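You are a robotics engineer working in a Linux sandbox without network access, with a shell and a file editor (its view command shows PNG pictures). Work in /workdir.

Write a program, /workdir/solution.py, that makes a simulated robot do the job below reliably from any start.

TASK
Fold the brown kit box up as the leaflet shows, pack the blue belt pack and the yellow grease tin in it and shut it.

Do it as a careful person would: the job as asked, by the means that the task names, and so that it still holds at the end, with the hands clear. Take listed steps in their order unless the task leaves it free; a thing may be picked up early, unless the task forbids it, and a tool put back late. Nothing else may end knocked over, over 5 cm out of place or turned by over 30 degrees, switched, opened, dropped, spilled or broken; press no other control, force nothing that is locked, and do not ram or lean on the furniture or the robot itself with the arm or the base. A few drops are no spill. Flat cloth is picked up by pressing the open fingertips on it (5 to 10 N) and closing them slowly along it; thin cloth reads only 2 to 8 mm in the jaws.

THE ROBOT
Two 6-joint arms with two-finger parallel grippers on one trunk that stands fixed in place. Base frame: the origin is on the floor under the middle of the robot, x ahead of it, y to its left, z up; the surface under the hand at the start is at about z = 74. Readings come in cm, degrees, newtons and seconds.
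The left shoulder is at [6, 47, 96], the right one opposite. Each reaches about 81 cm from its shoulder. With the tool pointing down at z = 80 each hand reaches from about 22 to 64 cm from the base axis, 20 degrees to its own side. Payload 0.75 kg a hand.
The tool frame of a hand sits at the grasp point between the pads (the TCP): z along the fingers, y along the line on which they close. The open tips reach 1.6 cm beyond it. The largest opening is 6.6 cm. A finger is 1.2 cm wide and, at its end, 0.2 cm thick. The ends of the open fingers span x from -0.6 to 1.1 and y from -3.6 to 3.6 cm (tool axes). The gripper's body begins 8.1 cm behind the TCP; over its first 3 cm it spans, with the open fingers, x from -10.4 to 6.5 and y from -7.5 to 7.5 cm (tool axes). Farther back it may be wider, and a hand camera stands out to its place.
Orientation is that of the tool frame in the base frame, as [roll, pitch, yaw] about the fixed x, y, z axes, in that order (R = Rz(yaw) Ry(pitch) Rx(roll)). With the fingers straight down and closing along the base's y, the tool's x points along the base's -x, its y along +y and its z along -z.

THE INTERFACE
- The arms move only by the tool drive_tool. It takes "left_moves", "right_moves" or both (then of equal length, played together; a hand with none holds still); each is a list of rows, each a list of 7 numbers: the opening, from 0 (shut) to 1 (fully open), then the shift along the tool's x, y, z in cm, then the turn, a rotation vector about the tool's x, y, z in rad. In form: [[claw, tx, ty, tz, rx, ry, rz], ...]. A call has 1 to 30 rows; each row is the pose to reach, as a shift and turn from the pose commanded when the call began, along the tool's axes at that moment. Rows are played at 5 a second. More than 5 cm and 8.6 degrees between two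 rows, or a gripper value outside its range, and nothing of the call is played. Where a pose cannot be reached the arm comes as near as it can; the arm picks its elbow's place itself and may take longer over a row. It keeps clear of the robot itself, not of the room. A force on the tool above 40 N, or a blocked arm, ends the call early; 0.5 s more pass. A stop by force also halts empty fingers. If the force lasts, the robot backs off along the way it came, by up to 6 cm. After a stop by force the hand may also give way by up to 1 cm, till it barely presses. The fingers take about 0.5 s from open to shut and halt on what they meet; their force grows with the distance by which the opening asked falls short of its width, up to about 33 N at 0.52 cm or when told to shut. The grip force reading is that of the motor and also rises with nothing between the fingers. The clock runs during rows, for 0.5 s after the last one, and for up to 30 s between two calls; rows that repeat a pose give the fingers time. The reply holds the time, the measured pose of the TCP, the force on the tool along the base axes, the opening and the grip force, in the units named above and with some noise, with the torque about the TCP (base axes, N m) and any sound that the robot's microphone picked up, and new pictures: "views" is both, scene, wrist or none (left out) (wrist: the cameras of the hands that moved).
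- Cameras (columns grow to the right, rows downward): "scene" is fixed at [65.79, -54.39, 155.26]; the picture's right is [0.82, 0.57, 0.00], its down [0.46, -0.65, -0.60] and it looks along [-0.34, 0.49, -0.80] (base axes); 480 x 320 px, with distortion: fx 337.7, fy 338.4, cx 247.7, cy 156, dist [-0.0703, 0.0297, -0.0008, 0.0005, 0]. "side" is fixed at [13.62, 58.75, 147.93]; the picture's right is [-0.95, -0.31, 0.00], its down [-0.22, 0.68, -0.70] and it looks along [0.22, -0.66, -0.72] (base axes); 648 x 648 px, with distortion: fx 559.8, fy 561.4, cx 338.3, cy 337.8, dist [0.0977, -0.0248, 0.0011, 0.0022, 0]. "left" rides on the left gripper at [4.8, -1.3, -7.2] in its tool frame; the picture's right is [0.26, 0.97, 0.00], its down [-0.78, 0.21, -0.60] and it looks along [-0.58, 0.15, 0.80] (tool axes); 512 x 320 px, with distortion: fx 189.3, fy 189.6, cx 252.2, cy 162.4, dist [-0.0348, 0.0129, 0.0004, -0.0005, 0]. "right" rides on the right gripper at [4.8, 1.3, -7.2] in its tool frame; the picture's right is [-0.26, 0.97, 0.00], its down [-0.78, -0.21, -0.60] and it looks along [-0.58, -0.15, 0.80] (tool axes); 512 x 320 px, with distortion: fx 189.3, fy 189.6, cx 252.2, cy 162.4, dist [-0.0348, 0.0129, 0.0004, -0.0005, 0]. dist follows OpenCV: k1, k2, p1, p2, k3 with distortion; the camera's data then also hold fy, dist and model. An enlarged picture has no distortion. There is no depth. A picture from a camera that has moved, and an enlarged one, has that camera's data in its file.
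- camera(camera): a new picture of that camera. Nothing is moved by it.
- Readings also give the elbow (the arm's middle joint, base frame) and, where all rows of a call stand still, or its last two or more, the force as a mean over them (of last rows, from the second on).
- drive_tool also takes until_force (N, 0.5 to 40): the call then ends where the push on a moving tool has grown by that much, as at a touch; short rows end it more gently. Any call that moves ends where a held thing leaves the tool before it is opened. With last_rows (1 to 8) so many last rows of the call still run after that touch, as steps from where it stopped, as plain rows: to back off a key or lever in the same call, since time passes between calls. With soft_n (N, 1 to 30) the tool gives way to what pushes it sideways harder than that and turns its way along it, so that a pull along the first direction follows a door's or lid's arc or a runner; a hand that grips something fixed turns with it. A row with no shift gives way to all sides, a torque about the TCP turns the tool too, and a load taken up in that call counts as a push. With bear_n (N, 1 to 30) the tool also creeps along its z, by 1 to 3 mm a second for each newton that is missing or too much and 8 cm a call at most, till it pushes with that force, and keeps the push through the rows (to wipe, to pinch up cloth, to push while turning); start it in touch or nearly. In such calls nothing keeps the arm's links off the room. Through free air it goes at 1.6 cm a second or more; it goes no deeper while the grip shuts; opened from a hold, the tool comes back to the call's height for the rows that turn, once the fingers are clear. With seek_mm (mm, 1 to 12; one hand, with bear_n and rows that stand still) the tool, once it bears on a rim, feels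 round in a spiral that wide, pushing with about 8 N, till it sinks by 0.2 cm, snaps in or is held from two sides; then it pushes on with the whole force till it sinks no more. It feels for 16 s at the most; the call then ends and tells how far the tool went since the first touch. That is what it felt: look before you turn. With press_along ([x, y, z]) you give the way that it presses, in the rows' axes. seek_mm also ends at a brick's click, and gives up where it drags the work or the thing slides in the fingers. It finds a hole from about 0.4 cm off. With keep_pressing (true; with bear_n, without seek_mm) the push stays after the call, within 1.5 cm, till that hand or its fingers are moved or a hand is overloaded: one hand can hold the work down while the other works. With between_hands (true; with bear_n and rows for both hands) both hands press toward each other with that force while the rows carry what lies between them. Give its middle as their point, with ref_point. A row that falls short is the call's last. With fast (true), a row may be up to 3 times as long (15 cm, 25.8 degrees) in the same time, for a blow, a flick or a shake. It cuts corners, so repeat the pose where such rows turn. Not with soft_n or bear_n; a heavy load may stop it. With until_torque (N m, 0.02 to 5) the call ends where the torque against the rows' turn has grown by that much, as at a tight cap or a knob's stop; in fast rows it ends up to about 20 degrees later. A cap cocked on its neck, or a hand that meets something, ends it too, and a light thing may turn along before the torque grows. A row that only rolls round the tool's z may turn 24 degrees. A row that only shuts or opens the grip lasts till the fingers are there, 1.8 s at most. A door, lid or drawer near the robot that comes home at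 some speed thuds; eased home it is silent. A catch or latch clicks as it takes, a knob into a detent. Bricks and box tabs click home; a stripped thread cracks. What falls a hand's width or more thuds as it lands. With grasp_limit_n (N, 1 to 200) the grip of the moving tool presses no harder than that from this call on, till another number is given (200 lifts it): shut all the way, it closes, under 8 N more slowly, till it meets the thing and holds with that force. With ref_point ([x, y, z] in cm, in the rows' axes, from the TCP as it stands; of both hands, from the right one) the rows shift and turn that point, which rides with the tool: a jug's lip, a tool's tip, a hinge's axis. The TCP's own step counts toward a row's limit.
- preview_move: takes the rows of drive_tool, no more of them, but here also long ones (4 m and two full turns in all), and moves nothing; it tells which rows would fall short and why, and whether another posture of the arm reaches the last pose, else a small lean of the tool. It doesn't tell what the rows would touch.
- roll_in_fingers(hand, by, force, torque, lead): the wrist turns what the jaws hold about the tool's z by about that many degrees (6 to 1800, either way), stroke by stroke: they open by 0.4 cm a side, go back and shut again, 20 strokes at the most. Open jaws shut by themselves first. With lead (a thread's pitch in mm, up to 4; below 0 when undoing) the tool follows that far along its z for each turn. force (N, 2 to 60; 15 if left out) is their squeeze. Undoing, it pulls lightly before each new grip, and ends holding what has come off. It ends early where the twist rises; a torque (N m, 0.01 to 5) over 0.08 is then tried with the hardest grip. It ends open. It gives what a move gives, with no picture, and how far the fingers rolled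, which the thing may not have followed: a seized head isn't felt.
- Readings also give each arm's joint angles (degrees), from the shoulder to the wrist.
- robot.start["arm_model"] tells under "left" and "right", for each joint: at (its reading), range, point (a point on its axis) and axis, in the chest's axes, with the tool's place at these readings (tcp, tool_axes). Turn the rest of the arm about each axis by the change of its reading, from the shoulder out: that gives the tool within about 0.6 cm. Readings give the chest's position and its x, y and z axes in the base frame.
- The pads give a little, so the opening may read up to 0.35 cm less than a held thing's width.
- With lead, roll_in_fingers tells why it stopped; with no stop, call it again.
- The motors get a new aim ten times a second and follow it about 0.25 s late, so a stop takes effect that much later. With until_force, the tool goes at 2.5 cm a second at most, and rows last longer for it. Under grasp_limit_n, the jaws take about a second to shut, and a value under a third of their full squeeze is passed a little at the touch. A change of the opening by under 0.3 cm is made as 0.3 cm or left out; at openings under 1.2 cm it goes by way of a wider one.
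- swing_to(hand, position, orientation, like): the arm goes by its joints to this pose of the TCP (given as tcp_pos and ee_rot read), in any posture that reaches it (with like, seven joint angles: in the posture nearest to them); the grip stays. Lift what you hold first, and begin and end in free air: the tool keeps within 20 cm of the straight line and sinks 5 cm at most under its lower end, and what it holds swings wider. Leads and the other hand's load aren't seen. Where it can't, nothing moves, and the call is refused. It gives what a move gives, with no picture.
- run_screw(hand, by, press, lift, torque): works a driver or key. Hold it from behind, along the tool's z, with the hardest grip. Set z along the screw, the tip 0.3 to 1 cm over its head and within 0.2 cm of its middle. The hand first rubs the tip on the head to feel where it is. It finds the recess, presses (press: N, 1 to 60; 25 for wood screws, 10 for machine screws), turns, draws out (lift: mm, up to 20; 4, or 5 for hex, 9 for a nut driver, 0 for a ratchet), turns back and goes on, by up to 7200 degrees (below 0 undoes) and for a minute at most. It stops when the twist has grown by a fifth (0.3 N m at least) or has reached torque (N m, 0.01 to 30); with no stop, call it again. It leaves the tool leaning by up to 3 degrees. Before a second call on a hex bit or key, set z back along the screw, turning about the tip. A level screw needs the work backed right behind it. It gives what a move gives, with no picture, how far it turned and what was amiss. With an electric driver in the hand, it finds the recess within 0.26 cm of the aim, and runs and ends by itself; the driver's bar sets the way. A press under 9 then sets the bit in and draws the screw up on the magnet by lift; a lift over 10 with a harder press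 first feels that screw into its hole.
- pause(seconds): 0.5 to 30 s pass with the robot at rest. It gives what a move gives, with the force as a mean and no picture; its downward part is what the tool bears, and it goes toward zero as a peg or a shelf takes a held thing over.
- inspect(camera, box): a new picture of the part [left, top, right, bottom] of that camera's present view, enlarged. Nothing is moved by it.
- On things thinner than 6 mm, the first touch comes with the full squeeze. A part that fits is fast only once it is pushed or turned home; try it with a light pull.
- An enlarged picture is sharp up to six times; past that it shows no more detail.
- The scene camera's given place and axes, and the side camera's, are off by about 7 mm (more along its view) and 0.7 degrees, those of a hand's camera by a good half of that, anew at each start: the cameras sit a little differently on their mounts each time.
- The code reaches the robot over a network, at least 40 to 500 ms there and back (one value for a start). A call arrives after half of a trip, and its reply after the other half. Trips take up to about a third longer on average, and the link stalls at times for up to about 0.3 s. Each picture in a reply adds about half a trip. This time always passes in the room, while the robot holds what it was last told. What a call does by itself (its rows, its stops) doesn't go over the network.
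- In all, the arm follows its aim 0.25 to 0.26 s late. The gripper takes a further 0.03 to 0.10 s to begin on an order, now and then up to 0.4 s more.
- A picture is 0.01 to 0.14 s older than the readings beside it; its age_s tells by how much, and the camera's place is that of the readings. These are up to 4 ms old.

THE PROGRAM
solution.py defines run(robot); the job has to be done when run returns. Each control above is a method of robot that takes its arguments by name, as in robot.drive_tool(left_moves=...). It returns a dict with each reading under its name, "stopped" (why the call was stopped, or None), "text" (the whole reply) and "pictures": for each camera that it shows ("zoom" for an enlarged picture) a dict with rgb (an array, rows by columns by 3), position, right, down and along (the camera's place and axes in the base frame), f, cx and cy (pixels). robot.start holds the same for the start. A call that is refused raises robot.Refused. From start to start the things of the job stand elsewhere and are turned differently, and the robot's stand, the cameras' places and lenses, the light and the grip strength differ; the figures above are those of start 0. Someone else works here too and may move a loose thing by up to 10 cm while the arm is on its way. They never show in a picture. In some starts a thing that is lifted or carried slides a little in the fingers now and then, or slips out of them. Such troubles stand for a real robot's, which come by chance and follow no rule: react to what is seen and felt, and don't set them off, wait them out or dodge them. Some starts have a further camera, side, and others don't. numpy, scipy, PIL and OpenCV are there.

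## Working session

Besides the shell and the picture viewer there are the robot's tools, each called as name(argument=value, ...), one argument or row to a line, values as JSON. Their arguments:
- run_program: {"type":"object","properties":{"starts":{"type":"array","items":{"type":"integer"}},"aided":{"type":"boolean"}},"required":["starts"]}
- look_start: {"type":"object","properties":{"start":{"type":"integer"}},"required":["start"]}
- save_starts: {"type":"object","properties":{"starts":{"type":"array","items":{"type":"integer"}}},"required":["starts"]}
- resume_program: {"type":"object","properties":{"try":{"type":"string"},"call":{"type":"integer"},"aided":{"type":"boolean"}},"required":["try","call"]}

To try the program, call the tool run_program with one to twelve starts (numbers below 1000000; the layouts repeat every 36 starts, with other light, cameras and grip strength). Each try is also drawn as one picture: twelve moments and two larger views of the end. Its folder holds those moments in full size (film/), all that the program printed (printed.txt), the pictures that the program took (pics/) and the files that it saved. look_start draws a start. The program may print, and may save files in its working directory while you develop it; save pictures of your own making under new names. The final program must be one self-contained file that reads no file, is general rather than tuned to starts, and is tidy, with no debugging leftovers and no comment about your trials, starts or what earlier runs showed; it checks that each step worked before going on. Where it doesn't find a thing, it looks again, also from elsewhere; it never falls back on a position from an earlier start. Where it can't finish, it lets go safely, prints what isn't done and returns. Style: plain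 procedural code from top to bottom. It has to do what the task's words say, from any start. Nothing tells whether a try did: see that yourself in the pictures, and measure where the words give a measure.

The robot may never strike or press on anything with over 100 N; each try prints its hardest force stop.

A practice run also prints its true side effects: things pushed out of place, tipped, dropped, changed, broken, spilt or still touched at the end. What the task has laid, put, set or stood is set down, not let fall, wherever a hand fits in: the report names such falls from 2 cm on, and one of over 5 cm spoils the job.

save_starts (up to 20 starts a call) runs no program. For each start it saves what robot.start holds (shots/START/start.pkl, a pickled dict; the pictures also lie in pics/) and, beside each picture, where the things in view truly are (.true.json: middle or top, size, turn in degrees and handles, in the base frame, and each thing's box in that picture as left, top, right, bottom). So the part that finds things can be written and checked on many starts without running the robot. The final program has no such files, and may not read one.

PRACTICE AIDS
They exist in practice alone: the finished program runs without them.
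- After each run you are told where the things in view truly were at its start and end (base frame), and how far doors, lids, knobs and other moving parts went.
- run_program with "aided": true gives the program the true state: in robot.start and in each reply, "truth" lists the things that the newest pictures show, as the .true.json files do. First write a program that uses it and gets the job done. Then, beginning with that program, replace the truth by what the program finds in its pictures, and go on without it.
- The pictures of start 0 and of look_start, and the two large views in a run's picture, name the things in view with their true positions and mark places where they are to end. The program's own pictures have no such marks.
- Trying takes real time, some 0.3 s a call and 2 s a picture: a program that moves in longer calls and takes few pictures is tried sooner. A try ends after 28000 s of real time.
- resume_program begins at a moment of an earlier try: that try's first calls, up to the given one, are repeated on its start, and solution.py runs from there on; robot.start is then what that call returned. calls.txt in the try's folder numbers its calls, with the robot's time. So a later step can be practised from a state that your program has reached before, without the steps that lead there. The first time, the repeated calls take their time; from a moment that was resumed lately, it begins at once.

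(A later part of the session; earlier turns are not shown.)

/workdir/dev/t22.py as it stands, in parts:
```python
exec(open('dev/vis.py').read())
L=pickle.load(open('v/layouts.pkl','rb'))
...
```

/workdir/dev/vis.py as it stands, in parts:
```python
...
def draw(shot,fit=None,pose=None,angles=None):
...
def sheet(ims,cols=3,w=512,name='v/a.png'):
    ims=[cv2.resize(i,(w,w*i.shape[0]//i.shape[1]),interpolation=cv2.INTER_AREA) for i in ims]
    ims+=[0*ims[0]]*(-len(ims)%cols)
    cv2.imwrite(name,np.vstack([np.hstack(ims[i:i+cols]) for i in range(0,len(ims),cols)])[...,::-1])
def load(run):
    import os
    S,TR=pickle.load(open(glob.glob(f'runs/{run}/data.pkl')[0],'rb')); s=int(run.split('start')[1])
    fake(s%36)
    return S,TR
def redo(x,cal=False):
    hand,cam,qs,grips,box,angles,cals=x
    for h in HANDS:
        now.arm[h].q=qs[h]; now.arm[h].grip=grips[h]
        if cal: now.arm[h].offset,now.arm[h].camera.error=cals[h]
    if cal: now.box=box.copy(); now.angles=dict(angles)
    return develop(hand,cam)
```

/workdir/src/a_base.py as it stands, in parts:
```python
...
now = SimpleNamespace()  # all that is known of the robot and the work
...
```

```bash
cd /workdir && cat runs/046_start25/log.txt | cut -c1-220; cat runs/046_start3/log.txt | cut -c1-220
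```

```text
  106 leaflet [63.5   0.14 74.  ] edge [ 1.   -0.02  0.  ] 20.6 [array([ 41.23, -22.75, 166.94]), array([ 43.63, -32.33,  10.27])]
  106 PLAN s- right 1.5 [-15.3    0.     0.48] [ 0.12  0.21 -0.97] 1 hold [6.   2.   0.49] [-0.14 -0.67 -0.73] cpu 13
  136   prise 77
  151 DONE s- | true LS=88 LF=-34 LB=-34 | mine LS=88 | [39.69  0.66  5.69] ([39.3, 0.1], 5.0, 0)
  151 PLAN s+ left 2.4 [15.3   3.    0.71] [-0.1  -0.59 -0.8 ] 1 hold [-6.    2.    0.39] [ 0.    0.5  -0.87] cpu 14
  181   prise 38
  196 FAILED s+ | true LS=88 RS=82 LF=-34 RF=-9 LB=-34 RB=-9 | mine LS=88 RS=75 | [39.77  1.05  6.79] ([39.3, 0.4], 6.0, 0)
  196 PLAN s+ left 2.0 [15.3   3.    0.71] [-0.1  -0.59 -0.8 ] -1 hold [-6.    2.    0.39] [ 0.    0.5  -0.87] cpu 15
  224 FAILED s+ | true LS=88 RS=87 LF=-34 RF=-20 LB=-34 RB=-20 | mine LS=84 RS=8 | [39.76  1.05  6.66] ([39.3, 0.4], 6.0, 0)
  224 PLAN s+ left 1.7 [15.3   3.    0.71] [-0.1  -0.59 -0.8 ] 1 hold [-6.    2.    0.39] [ 0.    0.5  -0.87] cpu 16
  233   prise 0
  239   prise 0
  245   prise 0
  249 FAILED s+ | true LS=88 RS=84 LF=-34 RF=-20 LB=-34 RB=-20 | mine LS=84 RS=59 | [39.91  1.02  6.66] ([39.4, 0.4], 6.0, 0)
  249 PLAN s+ left 1.6 [15.3   3.    0.71] [-0.1  -0.59 -0.8 ] -1 hold [-6.    2.    0.39] [ 0.    0.5  -0.87] cpu 17
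  276 FAILED s+ | true LS=88 RS=89 LF=-34 RF=-21 LB=-34 RB=-21 | mine LS=84 RS=5 | [39.83  1.11  6.59] ([39.4, 0.5], 6.0, 0)
  276 PLAN s+ left 1.5 [15.3   3.    0.71] [-0.1  -0.59 -0.8 ] 1 hold [-6.    2.    0.39] [ 0.    0.5  -0.87] cpu 18
  286   prise 0
  291   prise 0
  297   prise 0
  301 FAILED s+ | true LS=88 RS=83 LF=-34 RF=-21 LB=-34 RB=-21 | mine LS=84 RS=56 | [39.96  1.02  6.6 ] ([39.4, 0.4], 6.0, 0)
  301 PLAN s+ left 1.5 [15.3   3.    0.71] [-0.1  -0.59 -0.8 ] -1 hold [-6.    2.    0.39] [ 0.    0.5  -0.87] cpu 19
  328 FAILED s+ | true LS=88 RS=90 LF=-34 RF=-25 LB=-34 RB=-25 | mine LS=84 RS=4 | [39.83  1.09  6.56] ([39.4, 0.4], 6.0, 0)
  328 PLAN s+ left 1.5 [15.3   3.    0.71] [-0.1  -0.59 -0.8 ] 1 hold [-6.    2.    0.39] [ 0.    0.5  -0.87] cpu 20
  338   prise 0
  344   prise 0
  349   prise 0
  354 FAILED s+ | true LS=88 RS=85 LF=-34 RF=-25 LB=-34 RB=-25 | mine LS=84 RS=55 | [39.98  0.98  6.59] ([39.5, 0.4], 6.0, 0)
  354 PRINT Stopped, since the side won't fold. Not done: raising the sides, turning the ears in, creasing the inner wall, locking the front wall, raising the lid's wings and flap, packing, shutting the lid.
  363 END LS=88 RS=85 LF=-34 RF=-25 LB=-34 RB=-25 [([40.2, -23.3, 75.0], -13.0, 0), ([42.7, -32.7, 75.0], 32.0, 0)]
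  126 leaflet [63.76  8.87 74.  ] edge [1.   0.01 0.  ] 15.6 [array([ 40.35, -28.05, 118.41]), array([ 59.53, -22.66,  11.36])]
  126 PLAN s- right 1.4 [-15.3    0.     0.48] [ 0.12  0.21 -0.97] 1 hold [6.   2.   0.65] [-0.14 -0.48 -0.87] cpu 13
  162   prise 54
  179 DONE s- | true LS=91 LF=-36 LB=-36 | mine LS=91 | [39.08  1.87 22.06] ([39.2, 1.7], 22.0, 0)
  179 PLAN s+ left 1.8 [15.3  0.   0.6] [-0.11 -0.41 -0.91] -1 hold [-6.   -2.    0.39] [ 0.    0.5  -0.87] cpu 14
  199 read_box failed 24 left None true LS=91 LF=-36 LB=-36 ([39.2, 1.8], 22.0, 0) mine LS=91 [39.08  1.87 22.06]
  204 read_box failed 25 left None true LS=91 LF=-36 LB=-36 ([39.2, 1.8], 22.0, 0) mine LS=91 [39.08  1.87 22.06]
  235   prise 54
  256 DONE s+ | true LS=91 RS=85 LF=-36 RF=-12 LB=-36 RB=-12 | mine LS=92 RS=86 | [38.95  2.39 23.64] ([39.1, 2.0], 24.0, 0)
  256 PLAN e++ left 0.7 [ 9.05 11.81  6.4 ] [-0. -0. -1.] 0 hold [-6.   -2.    0.39] [ 0.    0.5  -0.87] cpu 17
  290 DONE e++ | true LS=91 RS=79 LF=-36 RF=-12 LB=-36 RB=83 | mine LS=91 RS=58 RB=83 | [39.11  2.4  23.26] ([39.1, 2.0], 23.0, 0)
  290 PLAN e-+ left 1.1 [-9.05 11.81  6.4 ] [ 0. -0. -1.] 0 hold [-3.   -5.5   0.65] [ 0.    0.5  -0.87] cpu 19
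  308 read_box failed 29 left None true LS=90 RS=79 LF=-36 RF=-12 LB=-36 RB=83 ([39.2, 2.0], 23.0, 0) mine LS=91 RS=58 RB=83 [39.11  2.4  23.26]
  313 read_box failed 30 left None true LS=90 RS=79 LF=-36 RF=-12 LB=-36 RB=83 ([39.2, 2.0], 23.0, 0) mine LS=91 RS=58 RB=83 [39.11  2.4  23.26]
  331 FAILED e-+ | true LS=90 RS=79 LF=-36 RF=-12 LB=-36 RB=83 | mine LS=94 RS=79 LB=23 RB=83 | [39.08  2.33 23.59] ([39.2, 2.0], 23.0, 0)
  331 PLAN e-+ left 0.3 [-7.41 11.47  6.4 ] [ 0. -0. -1.] 0 hold [-3.   -5.5   0.65] [ 0.    0.5  -0.87] cpu 21
  344 read_box failed 33 left e-+ true LS=90 RS=79 LF=-36 RF=-12 LB=-36 RB=83 ([39.2, 2.0], 23.0, 0) mine LS=94 RS=79 LB=23 RB=83 [39.08  2.33 23.59]
  348 FAILED e-+ | true LS=90 RS=79 LF=-36 RF=-12 LB=-36 RB=83 | mine LS=92 RS=79 LB=58 RB=84 | [39.01  2.5  23.38] ([39.2, 2.0], 23.0, 0)
  348 PLAN e-+ left 0.3 [-5.33  9.71  6.4 ] [ 0. -0. -1.] 0 hold [-3.   -5.5   0.65] [ 0.    0.5  -0.87] cpu 23
  363 FAILED e-+ | true LS=90 RS=79 LF=-36 RF=-12 LB=-36 RB=83 | mine LS=92 RS=80 LB=44 RB=84 | [39.07  2.39 23.55] ([39.2, 2.0], 23.0, 0)
  363 PLAN e-+ left 0.3 [-6.01 10.54  6.4 ] [ 0. -0. -1.] 0 hold [-3.   -5.5   0.65] [ 0.    0.5  -0.87] cpu 25
  377 FAILED e-+ | true LS=90 RS=79 LF=-36 RF=-12 LB=-36 RB=83 | mine LS=91 RS=79 RB=84 | [39.07  2.34 23.49] ([39.2, 2.0], 23.0, 0)
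  377 PLAN e-+ left 0.3 [-9.05 11.81  6.4 ] [ 0. -0. -1.] 0 hold [-3.   -5.5   0.65] [ 0.    0.5  -0.87] cpu 27
  391 FAILED e-+ | true LS=87 RS=79 LF=-36 RF=-12 LB=-36 RB=82 | mine LS=89 RS=79 LB=28 RB=84 | [39.08  2.32 23.59] ([39.2, 2.0], 23.0, 0)
  391 PLAN e-+ left 0.3 [-7.03 11.29  6.4 ] [ 0. -0. -1.] 0 hold [-3.   -5.5   0.65] [ 0.    0.5  -0.87] cpu 28
  406 read_box failed 38 left e-+ true LS=87 RS=79 LF=-36 RF=-12 LB=-36 RB=82 ([39.2, 2.0], 23.0, 0) mine LS=89 RS=79 LB=28 RB=84 [39.08  2.32 23.59]
  410 FAILED e-+ | true LS=87 RS=79 LF=-36 RF=-12 LB=-36 RB=82 | mine LS=88 RS=80 LB=29 RB=84 | [39.04  2.52 23.44] ([39.2, 2.0], 23.0, 0)
  410 PLAN e-+ left 0.3 [-6.96 11.25  6.4 ] [ 0. -0. -1.] 0 hold [-3.   -5.5   0.65] [ 0.    0.5  -0.87] cpu 30
  425 read_box failed 40 left e-+ true LS=87 RS=79 LF=-36 RF=-12 LB=-36 RB=82 ([39.2, 2.1], 23.0, 0) mine LS=88 RS=80 LB=29 RB=84 [39.04  2.52 23.44]
  430 FAILED e-+ | true LS=87 RS=79 LF=-36 RF=-12 LB=-36 RB=82 | mine LS=88 RS=79 LB=30 RB=84 | [39.03  2.49 23.42] ([39.2, 2.1], 23.0, 0)
  430 PRINT Stopped, since the ear won't fold. Not done: turning the ears in, creasing the inner wall, locking the front wall, raising the lid's wings and flap, packing, shutting the lid.
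  439 END LS=87 RS=79 LF=-36 RF=-12 LB=-36 RB=82 [([39.9, -28.1, 75.0], -62.0, 0), ([59.2, -22.9, 75.0], 170.0, 0)]
```

```bash
cd /workdir && grep -h "LF=-" runs/0[0-3]*/log.txt runs/0[0-3]*/printed.txt | cut -c1-200 | head -12; echo; grep -l "LS=8[0-9] RS=8" runs/0[0-3]*/log.txt | tail -3; cat > dev/t24.py <<'EOF'
exec(open('dev/vis.py').read())
S,TR=load(sys.argv[1]); ims=[]
now.locked=[]
for n in map(int,sys.argv[2:]):
    shot=redo(S[n],True); im=draw(shot); im=(255*(im/255)**.7).astype(np.uint8); cv2.putText(im,str(n),(10,40),0,1.3,(255,255,0),2); ims.append(im)
sheet(ims,2,700)
EOF
python3 dev/t24.py 046_start3 23 24 29 31
```

```text
  10 want [-5.53 -5.    1.61] off [-0.28  0.29  0.89] w 6.59  LS=143 RS=75 LF=-16 RF=-1 LB=-16 RB=-1
  12 want [-4.52 -5.    3.73] off [-0.61  0.49 -0.03] w 6.59  LS=138 RS=75 LF=-14 RF=-1 LB=-14 RB=-1
  14 want [-6.08 -5.    6.94] off [ 0.09  0.03 -0.  ] w 6.59  LS=78 RS=75 LF=-14 RF=-1 LB=-14 RB=-1
  T done [38.9, 0.5, 74.1] 9.0 0 LS=78 RS=75 LF=-14 RF=-1 LB=-14 RB=-1
  0 want [  9.15 -10.72   2.71] off [0.97 0.06 1.26] w 6.56  LS=78 RS=88 LF=-14 RF=11 LB=-14 RB=-5
  2 want [ 6.21 -9.02  2.71] off [ 0.45 -0.23  0.25] w 6.59  LS=78 RS=89 LF=-14 RF=65 LB=-14 RB=-9
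  4 want [ 5.71 -5.71  2.71] off [ 0.17 -0.23  0.08] w 6.59  LS=78 RS=73 LF=-14 RF=114 LB=-14 RB=-1
  6 want [ 8.95 -4.12  2.71] off [ 0.36 -0.23  0.25] w 4.61  LS=78 RS=69 LF=-14 RF=139 LB=-14 RB=-1
  8 want [ 8.95 -4.12  2.71] off [ 0.28 -0.18  0.2 ] w 0.99  LS=77 RS=90 LF=-14 RF=172 LB=-14 RB=-11
  10 want [ 8.95 -4.12  2.71] off [ 0.15 -0.16  0.15] w 0.86  LS=77 RS=92 LF=-14 RF=172 LB=-14 RB=-16
  12 want [ 8.95 -4.12  6.91] off [ 0.11  0.08 -0.05] w 2.66  LS=77 RS=72 LF=-14 RF=101 LB=-14 RB=-1
  T done [38.9, 0.5, 74.1] 9.0 0 LS=77 RS=72 LF=-14 RF=101 LB=-14 RB=-1

runs/037_start25/log.txt
runs/038_start25/log.txt
runs/039_start25/log.txt
```

View /workdir/v/a.png

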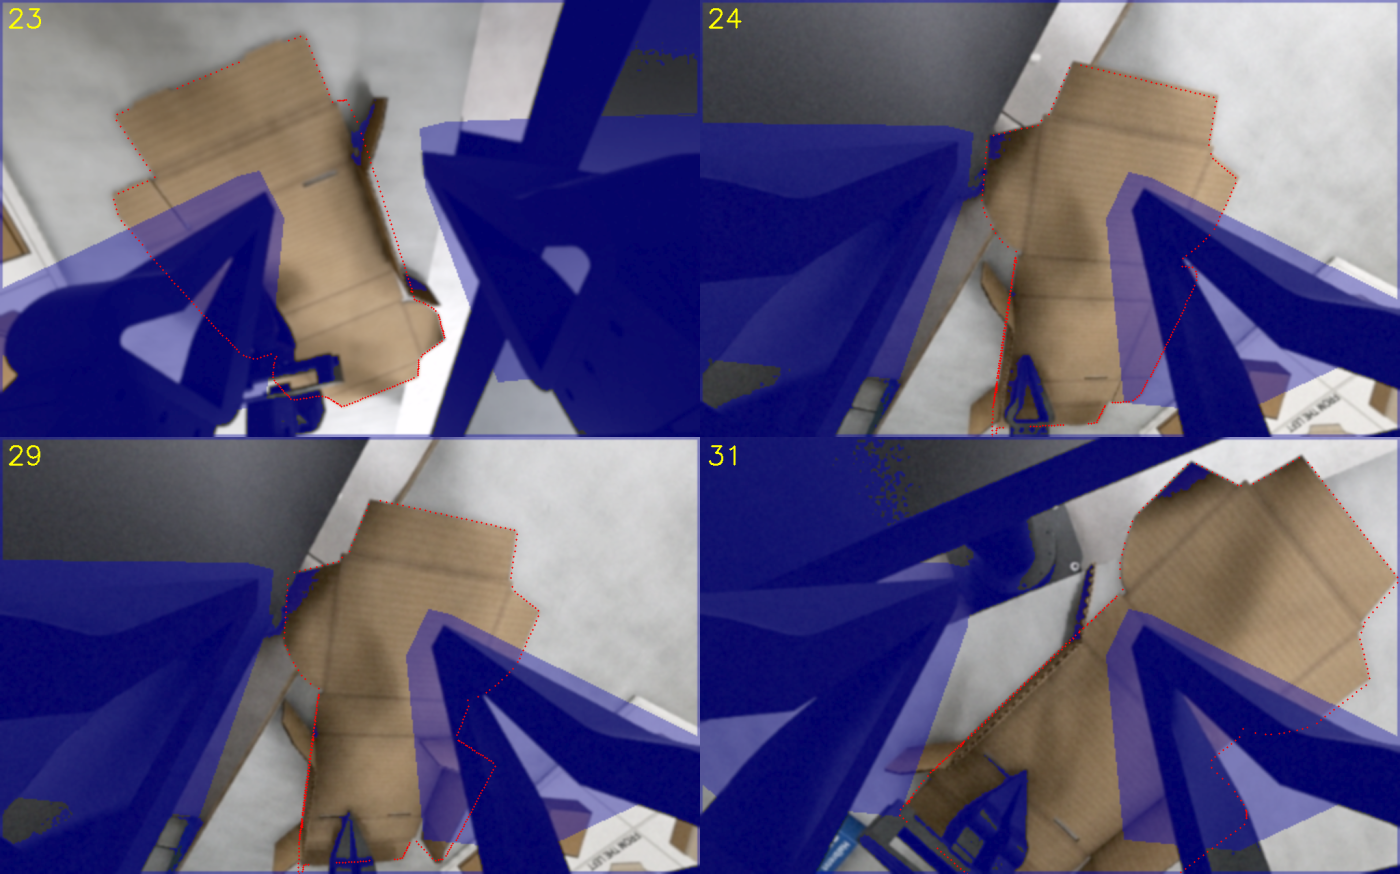

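```bash
cd /workdir && for r in 034 035 036 037; do echo == $r; grep -h "LS=" runs/${r}*/log.txt | cut -c1-170 | head -14; done; grep -n "def ear_stops" -A32 old/src1/g_fold.py
```

```text
== 034
== 035
== 036
   prise 0 [4.47 0.07 0.03] -0.08 LS=89 RS=89 LF=90 RF=90 LB=84 RB=84 FW=90 WT=90 IW=89
   prise 16 [4.3  0.32 1.09] -0.11 LS=89 RS=89 LF=90 RF=90 LB=84 RB=84 FW=90 WT=90 IW=89 RW=14
   prise 36 [3.68 0.72 2.23] -0.25 LS=89 RS=89 LF=90 RF=90 LB=84 RB=84 FW=90 WT=90 IW=89 RW=30
   prise 60 [2.54 0.66 3.62] -0.13 LS=89 RS=89 LF=90 RF=90 LB=84 RB=84 FW=90 WT=90 IW=89 RW=52
  T prised [41.5, -6.6, 74.2] 4.0 0 LS=89 RS=89 LF=90 RF=90? LB=84 RB=84 FW=90? WT=90 IW=89 RW=22
    wait -0.34 4.4 LS=89 RS=89 LF=90 RF=90 LB=84 RB=84 FW=90 WT=90 IW=89 RW=161
    wait -0.44 3.0 LS=89 RS=89 LF=90 RF=90 LB=84 RB=84 FW=90 WT=90 IW=89 RW=161
    wait -0.44 1.7 LS=89 RS=89 LF=90 RF=90 LB=84 RB=84 FW=90 WT=90 IW=89 RW=161
    wait -0.42 0.4 LS=89 RS=89 LF=90 RF=90 LB=84 RB=84 FW=90 WT=90 IW=89 RW=161
  0 want [ 6.78 22.    6.74] off [-0.08 -0.15  0.09] w 6.56 [] LS=89 RS=89 LF=90 RF=90 LB=84 RB=84 FW=90 WT=90 IW=89 RW=93
  T done [42.0, -6.2, 74.2] 7.0 0 LS=89 RS=89 LF=90 RF=90 LB=84 RB=84 FW=90? WT=90 IW=89 RW=93
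   prise 0 [-4.51  0.08 -0.  ] -0.04 LS=89 RS=89 LF=90 RF=90 LB=84 RB=84 FW=90 WT=90 IW=89 RW=93
   prise 16 [-4.5   0.12  0.7 ] 0.01 LS=89 RS=89 LF=90 RF=90 LB=84 RB=84 FW=90 WT=90 IW=89 LW=9 RW=93
   prise 36 [-4.28  0.03  1.52] -0.01 LS=89 RS=89 LF=90 RF=90 LB=84 RB=84 FW=90 WT=90 IW=89 LW=20 RW=93
== 037
  T end [42.3, -6.0, 74.1] 6.0 0 LS=89 RS=89? LF=90 RF=90 LB=84 RB=85? FW=90 WT=90 IW=90 BW=14 LID=-3 LW=89 RW=93 FL=101
  T end [42.3, -6.0, 74.1] 6.0 0 LS=89 RS=89? LF=90 RF=90 LB=84 RB=85? FW=90 WT=90 IW=90 BW=14 LID=-3 LW=89 RW=93 FL=101
```

```bash
cd /workdir && for d in runs/01[5-9]* runs/02* runs/03[0-3]*; do n=$(cat $d/log.txt 2>/dev/null | grep -c "LF=-"); echo -n "$d:$n "; done; echo; grep -h "LF=-\|RF=-" runs/01[5-9]*/log.txt runs/02*/log.txt | cut -c1-150 | awk 'NR<=70' | sed 's/want.*w [0-9.]* //' | cut -c1-110; grep -n "def .*ear" -A30 old/src1/g_fold.py | head -60
```

```text
runs/015_start25:0 runs/016_start25:0 runs/017_start25:0 runs/018_start25:0 runs/019_start25:33 runs/020_start25:9 runs/021_start25:0 runs/022_start25:0 runs/023_start25:0 runs/024_start25:0 runs/025_start25:5 runs/026_start25:11 runs/027_start25:0 runs/028_start25:0 runs/029_start25:9 runs/030_start25:15 runs/031_start25:0 runs/032_start25:0 runs/033_start25:0 
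  10  RS=137 RF=-4 RB=-4
  12  RS=135 RF=-3 RB=-3
  14  RS=75 RF=-1 RB=-1
  T done [38.7, 0.5, 74.1] 8.0 0 RS=75 RF=-1 RB=-1
  T  [38.7, 0.5, 74.1] 9.0 0 RS=75 RF=-1 RB=-1
  T  [38.7, 0.5, 74.1] 9.0 0 LS=13 RS=75 RF=-1 RB=-1
  T  [38.7, 0.5, 74.1] 9.0 0 LS=7 RS=75 RF=-1 RB=-1
  T  [38.8, 0.5, 74.1] 9.0 0 LS=6 RS=75 RF=-1 RB=-1
  T  [38.8, 0.6, 74.1] 9.0 0 LS=22 RS=75 RF=-1 RB=-1
  T  [38.8, 0.6, 74.1] 9.0 0 LS=45 RS=75 RF=-1 RB=-1
  T  [38.8, 0.6, 74.1] 9.0 0 LS=64 RS=75 RF=-1 RB=-1
  0  LS=30 RS=75 RF=-1 RB=-1
  2  LS=44 RS=75 RF=-1 RB=-1
  4  LS=69 RS=75 RF=-1 RB=-1
  6  LS=101 RS=75 RF=-1 RB=-1
  8  LS=126 RS=75 RF=-1 RB=-1
  10  LS=143 RS=75 LF=-16 RF=-1 LB=-16 RB=-1
  12  LS=138 RS=75 LF=-14 RF=-1 LB=-14 RB=-1
  14  LS=78 RS=75 LF=-14 RF=-1 LB=-14 RB=-1
  T done [38.9, 0.5, 74.1] 9.0 0 LS=78 RS=75 LF=-14 RF=-1 LB=-14 RB=-1
  0  LS=78 RS=88 LF=-14 RF=11 LB=-14 RB=-5
  2  LS=78 RS=89 LF=-14 RF=65 LB=-14 RB=-9
  4  LS=78 RS=73 LF=-14 RF=114 LB=-14 RB=-1
  6  LS=78 RS=69 LF=-14 RF=139 LB=-14 RB=-1
  8  LS=77 RS=90 LF=-14 RF=172 LB=-14 RB=-11
  10  LS=77 RS=92 LF=-14 RF=172 LB=-14 RB=-16
  12  LS=77 RS=72 LF=-14 RF=101 LB=-14 RB=-1
  T done [38.9, 0.5, 74.1] 9.0 0 LS=77 RS=72 LF=-14 RF=101 LB=-14 RB=-1
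  4  LS=142 RS=72 LF=-16 RF=97 LB=-17 RB=-1
  6  LS=134 RS=72 LF=-9 RF=97 LB=-13 RB=-1
  8  LS=108 RS=72 LF=-9 RF=97 LB=-13 RB=-1
  10  LS=108 RS=72 LF=-9 RF=97 LB=-13 RB=-1
  12  LS=79 RS=72 LF=-9 RF=97 LB=-13 RB=-1
  T done [39.2, 0.7, 74.1] 10.0 0 LS=79 RS=72 LF=-9 RF=97 LB=-13 RB=-1
  0  LS=79 RS=92 LF=-9 RF=97 LB=-13 RB=12
  2  LS=79 RS=92 LF=-9 RF=97 LB=-13 RB=66
  4  LS=79 RS=73 LF=-9 RF=97 LB=-13 RB=120
  6  LS=79 RS=66 LF=-9 RF=97 LB=-13 RB=141
  8  LS=79 RS=87 LF=-9 RF=97 LB=-13 RB=172
  10  LS=79 RS=89 LF=-9 RF=97 LB=-13 RB=172
  12  LS=79 RS=73 LF=-9 RF=97 LB=-13 RB=96
  T done [39.2, 0.7, 74.1] 10.0 0 LS=79 RS=73 LF=-9 RF=97 LB=-13 RB=96
  0  LS=35 RS=73 LF=-3 RF=96 LB=-3 RB=92
  2  LS=27 RS=73 LF=-2 RF=96 LB=-2 RB=92
  4  LS=16 RS=73 LF=-1 RF=96 LB=-1 RB=92
  8  LS=15 RS=73 LF=-1 RF=96 LB=-1 RB=92
  10  LS=16 RS=73 LF=-1 RF=96 LB=-1 RB=92
  12  LS=54 RS=73 LF=-5 RF=96 LB=-6 RB=92
  T done [44.0, -2.6, 74.1] 5.0 0 LS=54 RS=73 LF=-5 RF=96 LB=-6 RB=92
  9  RS=136 RF=-3 RB=-3
  12  RS=71 RF=-1 RB=-1
  T done [38.7, 0.5, 74.1] 8.0 0 RS=71 RF=-1 RB=-1
  T  [38.8, 0.4, 74.1] 8.0 0 RS=71 RF=-1 RB=-1
  T  [38.8, 0.5, 74.1] 8.0 0 LS=13 RS=71 RF=-1 RB=-1
  T  [38.8, 0.5, 74.1] 8.0 0 LS=4 RS=71 RF=-1 RB=-1
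  T  [38.8, 0.5, 74.1] 8.0 0 LS=4 RS=71 RF=-1 RB=-1
  T  [38.8, 0.5, 74.1] 8.0 0 LS=21 RS=71 RF=-1 RB=-1
  T  [38.8, 0.5, 74.1] 8.0 0 LS=42 RS=71 RF=-1 RB=-1
  T  [38.8, 0.5, 74.1] 8.0 0 LS=56 RS=71 RF=-1 RB=-1
  0  LS=32 RS=71 RF=-1 RB=-1
  3  LS=68 RS=71 RF=-1 RB=-1
  6  LS=111 RS=71 RF=-1 RB=-1
  9  LS=138 RS=71 LF=-6 RF=-1 LB=-6 RB=-1
  12  LS=71 RS=71 LF=-1 RF=-1 LB=-1 RB=-1
  T done [38.9, 0.3, 74.1] 8.0 0 LS=71 RS=71 LF=-1 RF=-1 LB=-1 RB=-1
  0  LS=71 RS=88 LF=-1 RF=37 LB=-1 RB=-1
  3  LS=71 RS=62 LF=-1 RF=85 LB=-1 RB=-1
  6  LS=70 RS=63 LF=-1 RF=146 LB=-1 RB=-1
  9  LS=70 RS=85 LF=-1 RF=172 LB=-1 RB=-1
  12  LS=70 RS=71 LF=-1 RF=97 LB=-1 RB=-1
93:def ear_ways(name, most=150):
94-    """Take an ear between the pads and turn it round its crease. Past square the jaws are eased to a fork,
95-    so that the hand needn't turn all the way and may lean."""
96-    _, s, end = name
97-
98-    def radial(angle):
99-        return vec(-s * np.sin(np.radians(angle)), end * np.cos(np.radians(angle)), 0)
100-
101-    for lean, side in product((0, 14), (1, -1)):
102-        def at(angle, width, rise=0, push=0, bends=None):
103-            heading = np.clip(angle, 10, 125)
104-            across = radial(heading + 90)
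105-            tilt = np.radians(lean * np.clip((angle - 100) / 40, 0, 1))
106-            R = frame(np.sin(tilt) * across - np.cos(tilt) * UP, -side * across)
107-            tip = vec(9.15 * s, 7.32 * end, 2.9 + rise) + 3.9 * radial(angle) + 0.6 * radial(heading)
108-            if angle > 100:
109-                return stop(tip - across * CARD / 2, R, width / OPENING, side, push * radial(angle + 90), bends)
110-            return stop(tip, R, width / OPENING, 0, push * across, bends)
111-
112-        first = now.angles[name]
113-        stops = [at(first, 4, 3.5, bends={}), at(first, 4, bends={name: first}), at(max(first, 10), 0)]
114-        stops += [at(a, 0, 0, 1.5, {name: a} if a in (50, 100) else None) for a in (25, 50, 75, 100) if a > first]
115-        stops += [at(115, 1.4, 0, 1.5), at(132, 1.4, 0, 2), at(most, 1.4, 0, 2.5, {name: most, ("side", s): 90}),
116-                  at(120, 1.4), at(92, 1.4), at(92, 0), at(92, 0, -0.6), at(90, 2, -0.6), at(90, 2, 3.5, bends={name: 90})]
117-        stops[-7].wait = 3
118-        yield lean / 40, stops
119-
120-
121-def roll_ways():
122-    """Turn the inner wall over the ears with one finger while the other backs the front wall; then squeeze."""
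123-    out = vec(0, -1, 0)
```

```bash
cd /workdir && for r in 026 029 030 031 032; do echo == $r; grep -h "T done\|click" runs/${r}*/log.txt | sed 's/want.*w [0-9.]* //' | cut -c1-130 | head -12; done; grep -h "LF=-" runs/030*/log.txt | cut -c1-140
```

```text
== 026
  T done [38.7, 0.5, 74.1] 8.0 0 RS=82 RF=-1 RB=-1
  T done [39.0, 0.3, 74.1] 9.0 0 LS=85 RS=82 LF=-12 RF=-1 LB=-12 RB=-1
  T done [39.0, 0.3, 74.1] 9.0 0 LS=85 RS=82 LF=-12 RF=92 LB=-12 RB=-1
  T done [39.1, 0.3, 74.1] 9.0 0 LS=76 RS=82 LF=94 RF=91 LB=-12 RB=-1 WT=1
  T done [38.4, 0.5, 74.1] 12.0 0 LS=76 RS=83 LF=92 RF=91 LB=-12 RB=19 WT=1
== 029
  T done [39.7, 2.3, 74.1] 6.0 0 RS=81 RF=-1 RB=-1
  T done [39.9, 2.2, 74.1] 6.0 0 LS=88 RS=81 LF=-20 RF=-1 LB=-20 RB=-1
  T done [39.9, 2.2, 74.1] 6.0 0 LS=88 RS=67 LF=-20 RF=78 LB=-20 RB=-1
  T done [39.9, 2.2, 74.1] 6.0 0 LS=84 RS=67 LF=87 RF=78 LB=-20 RB=-1 WT=1
  T done [39.9, 2.2, 74.1] 6.0 0 LS=84 RS=77 LF=87 RF=78 LB=-20 RB=86 WT=1
  T done [39.9, 2.2, 74.1] 6.0 0 LS=76 RS=77 LF=87 RF=78 LB=88 RB=86 WT=1
  T done [40.6, 2.6, 74.1] 9.0 0 LS=76 RS=77 LF=86 RF=78 LB=88 RB=86 WT=53 IW=2
== 030
  T done [40.1, 1.2, 74.1] 3.0 0 RS=85 RF=-14 RB=-14
  T done [40.3, 1.2, 74.1] 3.0 0 LS=86 RS=85 LF=-23 RF=-14 LB=-23 RB=-14
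  T done [40.4, 1.1, 74.1] 3.0 0 LS=86 RS=73 LF=-23 RF=80 LB=-23 RB=-14
  T done [40.3, 1.0, 74.1] 3.0 0 LS=81 RS=73 LF=84 RF=80 LB=-23 RB=-14
  T done [40.4, 1.1, 74.1] 3.0 0 LS=81 RS=78 LF=84 RF=80 LB=-23 RB=85
  T done [40.3, 1.2, 74.1] 3.0 0 LS=83 RS=78 LF=84 RF=79 LB=84 RB=85
  T done [40.3, 1.3, 74.1] 3.0 0 LS=83 RS=78 LF=84 RF=79 LB=84 RB=85 WT=51 IW=3
== 031
  T done [40.5, 1.2, 74.1] 4.0 0 LS=87 RS=85 LF=86 RF=85 LB=84 RB=84 FW=57 WT=54 IW=47
== 032
    wait 0.76 7.7 LS=146 RS=85 LF=-27 RF=-14 LB=-27 RB=-14
    wait 0.56 9.4 LS=148 RS=85 LF=-32 RF=-14 LB=-32 RB=-14
    wait 0.44 10.7 LS=150 RS=85 LF=-39 RF=-14 LB=-39 RB=-14
    wait 0.34 11.7 LS=153 RS=85 LF=-50 RF=-14 LB=-50 RB=-14
  0 want [-6.89  0.    7.23] off [ 0.14  0.07 -0.11] w 6.56 [] LS=86 RS=85 LF=-23 RF=-14 LB=-23 RB=-14
  T done [40.3, 1.2, 74.1] 3.0 0 LS=86 RS=85 LF=-23 RF=-14 LB=-23 RB=-14
  0 want [  8.37 -11.75   2.9 ] off [ 0.12 -0.09 -0.31] w 0.19 [] LS=86 RS=91 LF=-23 RF=11 LB=-23 RB=-14
  3 want [ 4.8  -8.48  2.9 ] off [-0.2   0.12 -0.18] w 0.19 [] LS=86 RS=90 LF=-23 RF=75 LB=-23 RB=-14
  6 want [ 5.67 -4.49  2.9 ] off [-0.04  0.15  0.01] w 1.44 [] LS=86 RS=81 LF=-23 RF=125 LB=-23 RB=-14
    wait -0.32 1.5 LS=86 RS=73 LF=-23 RF=142 LB=-23 RB=-14
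    wait -0.49 0.1 LS=86 RS=73 LF=-23 RF=142 LB=-23 RB=-14
    wait -0.43 1.2 LS=86 RS=73 LF=-23 RF=139 LB=-23 RB=-14
  9 want [ 4.65 -7.32  2.9 ] off [0.11 0.16 0.09] w 2.02 [] LS=86 RS=73 LF=-23 RF=81 LB=-23 RB=-14
  12 want [ 4.65 -7.32  6.4 ] off [ 0.   -0.11 -0.04] w 2.02 [] LS=86 RS=73 LF=-23 RF=80 LB=-23 RB=-14
  T done [40.4, 1.1, 74.1] 3.0 0 LS=86 RS=73 LF=-23 RF=80 LB=-23 RB=-14
```

```bash
cd /workdir && python3 dev/t24.py 046_start25 25 26 27 28
```

```text
(no output)
```

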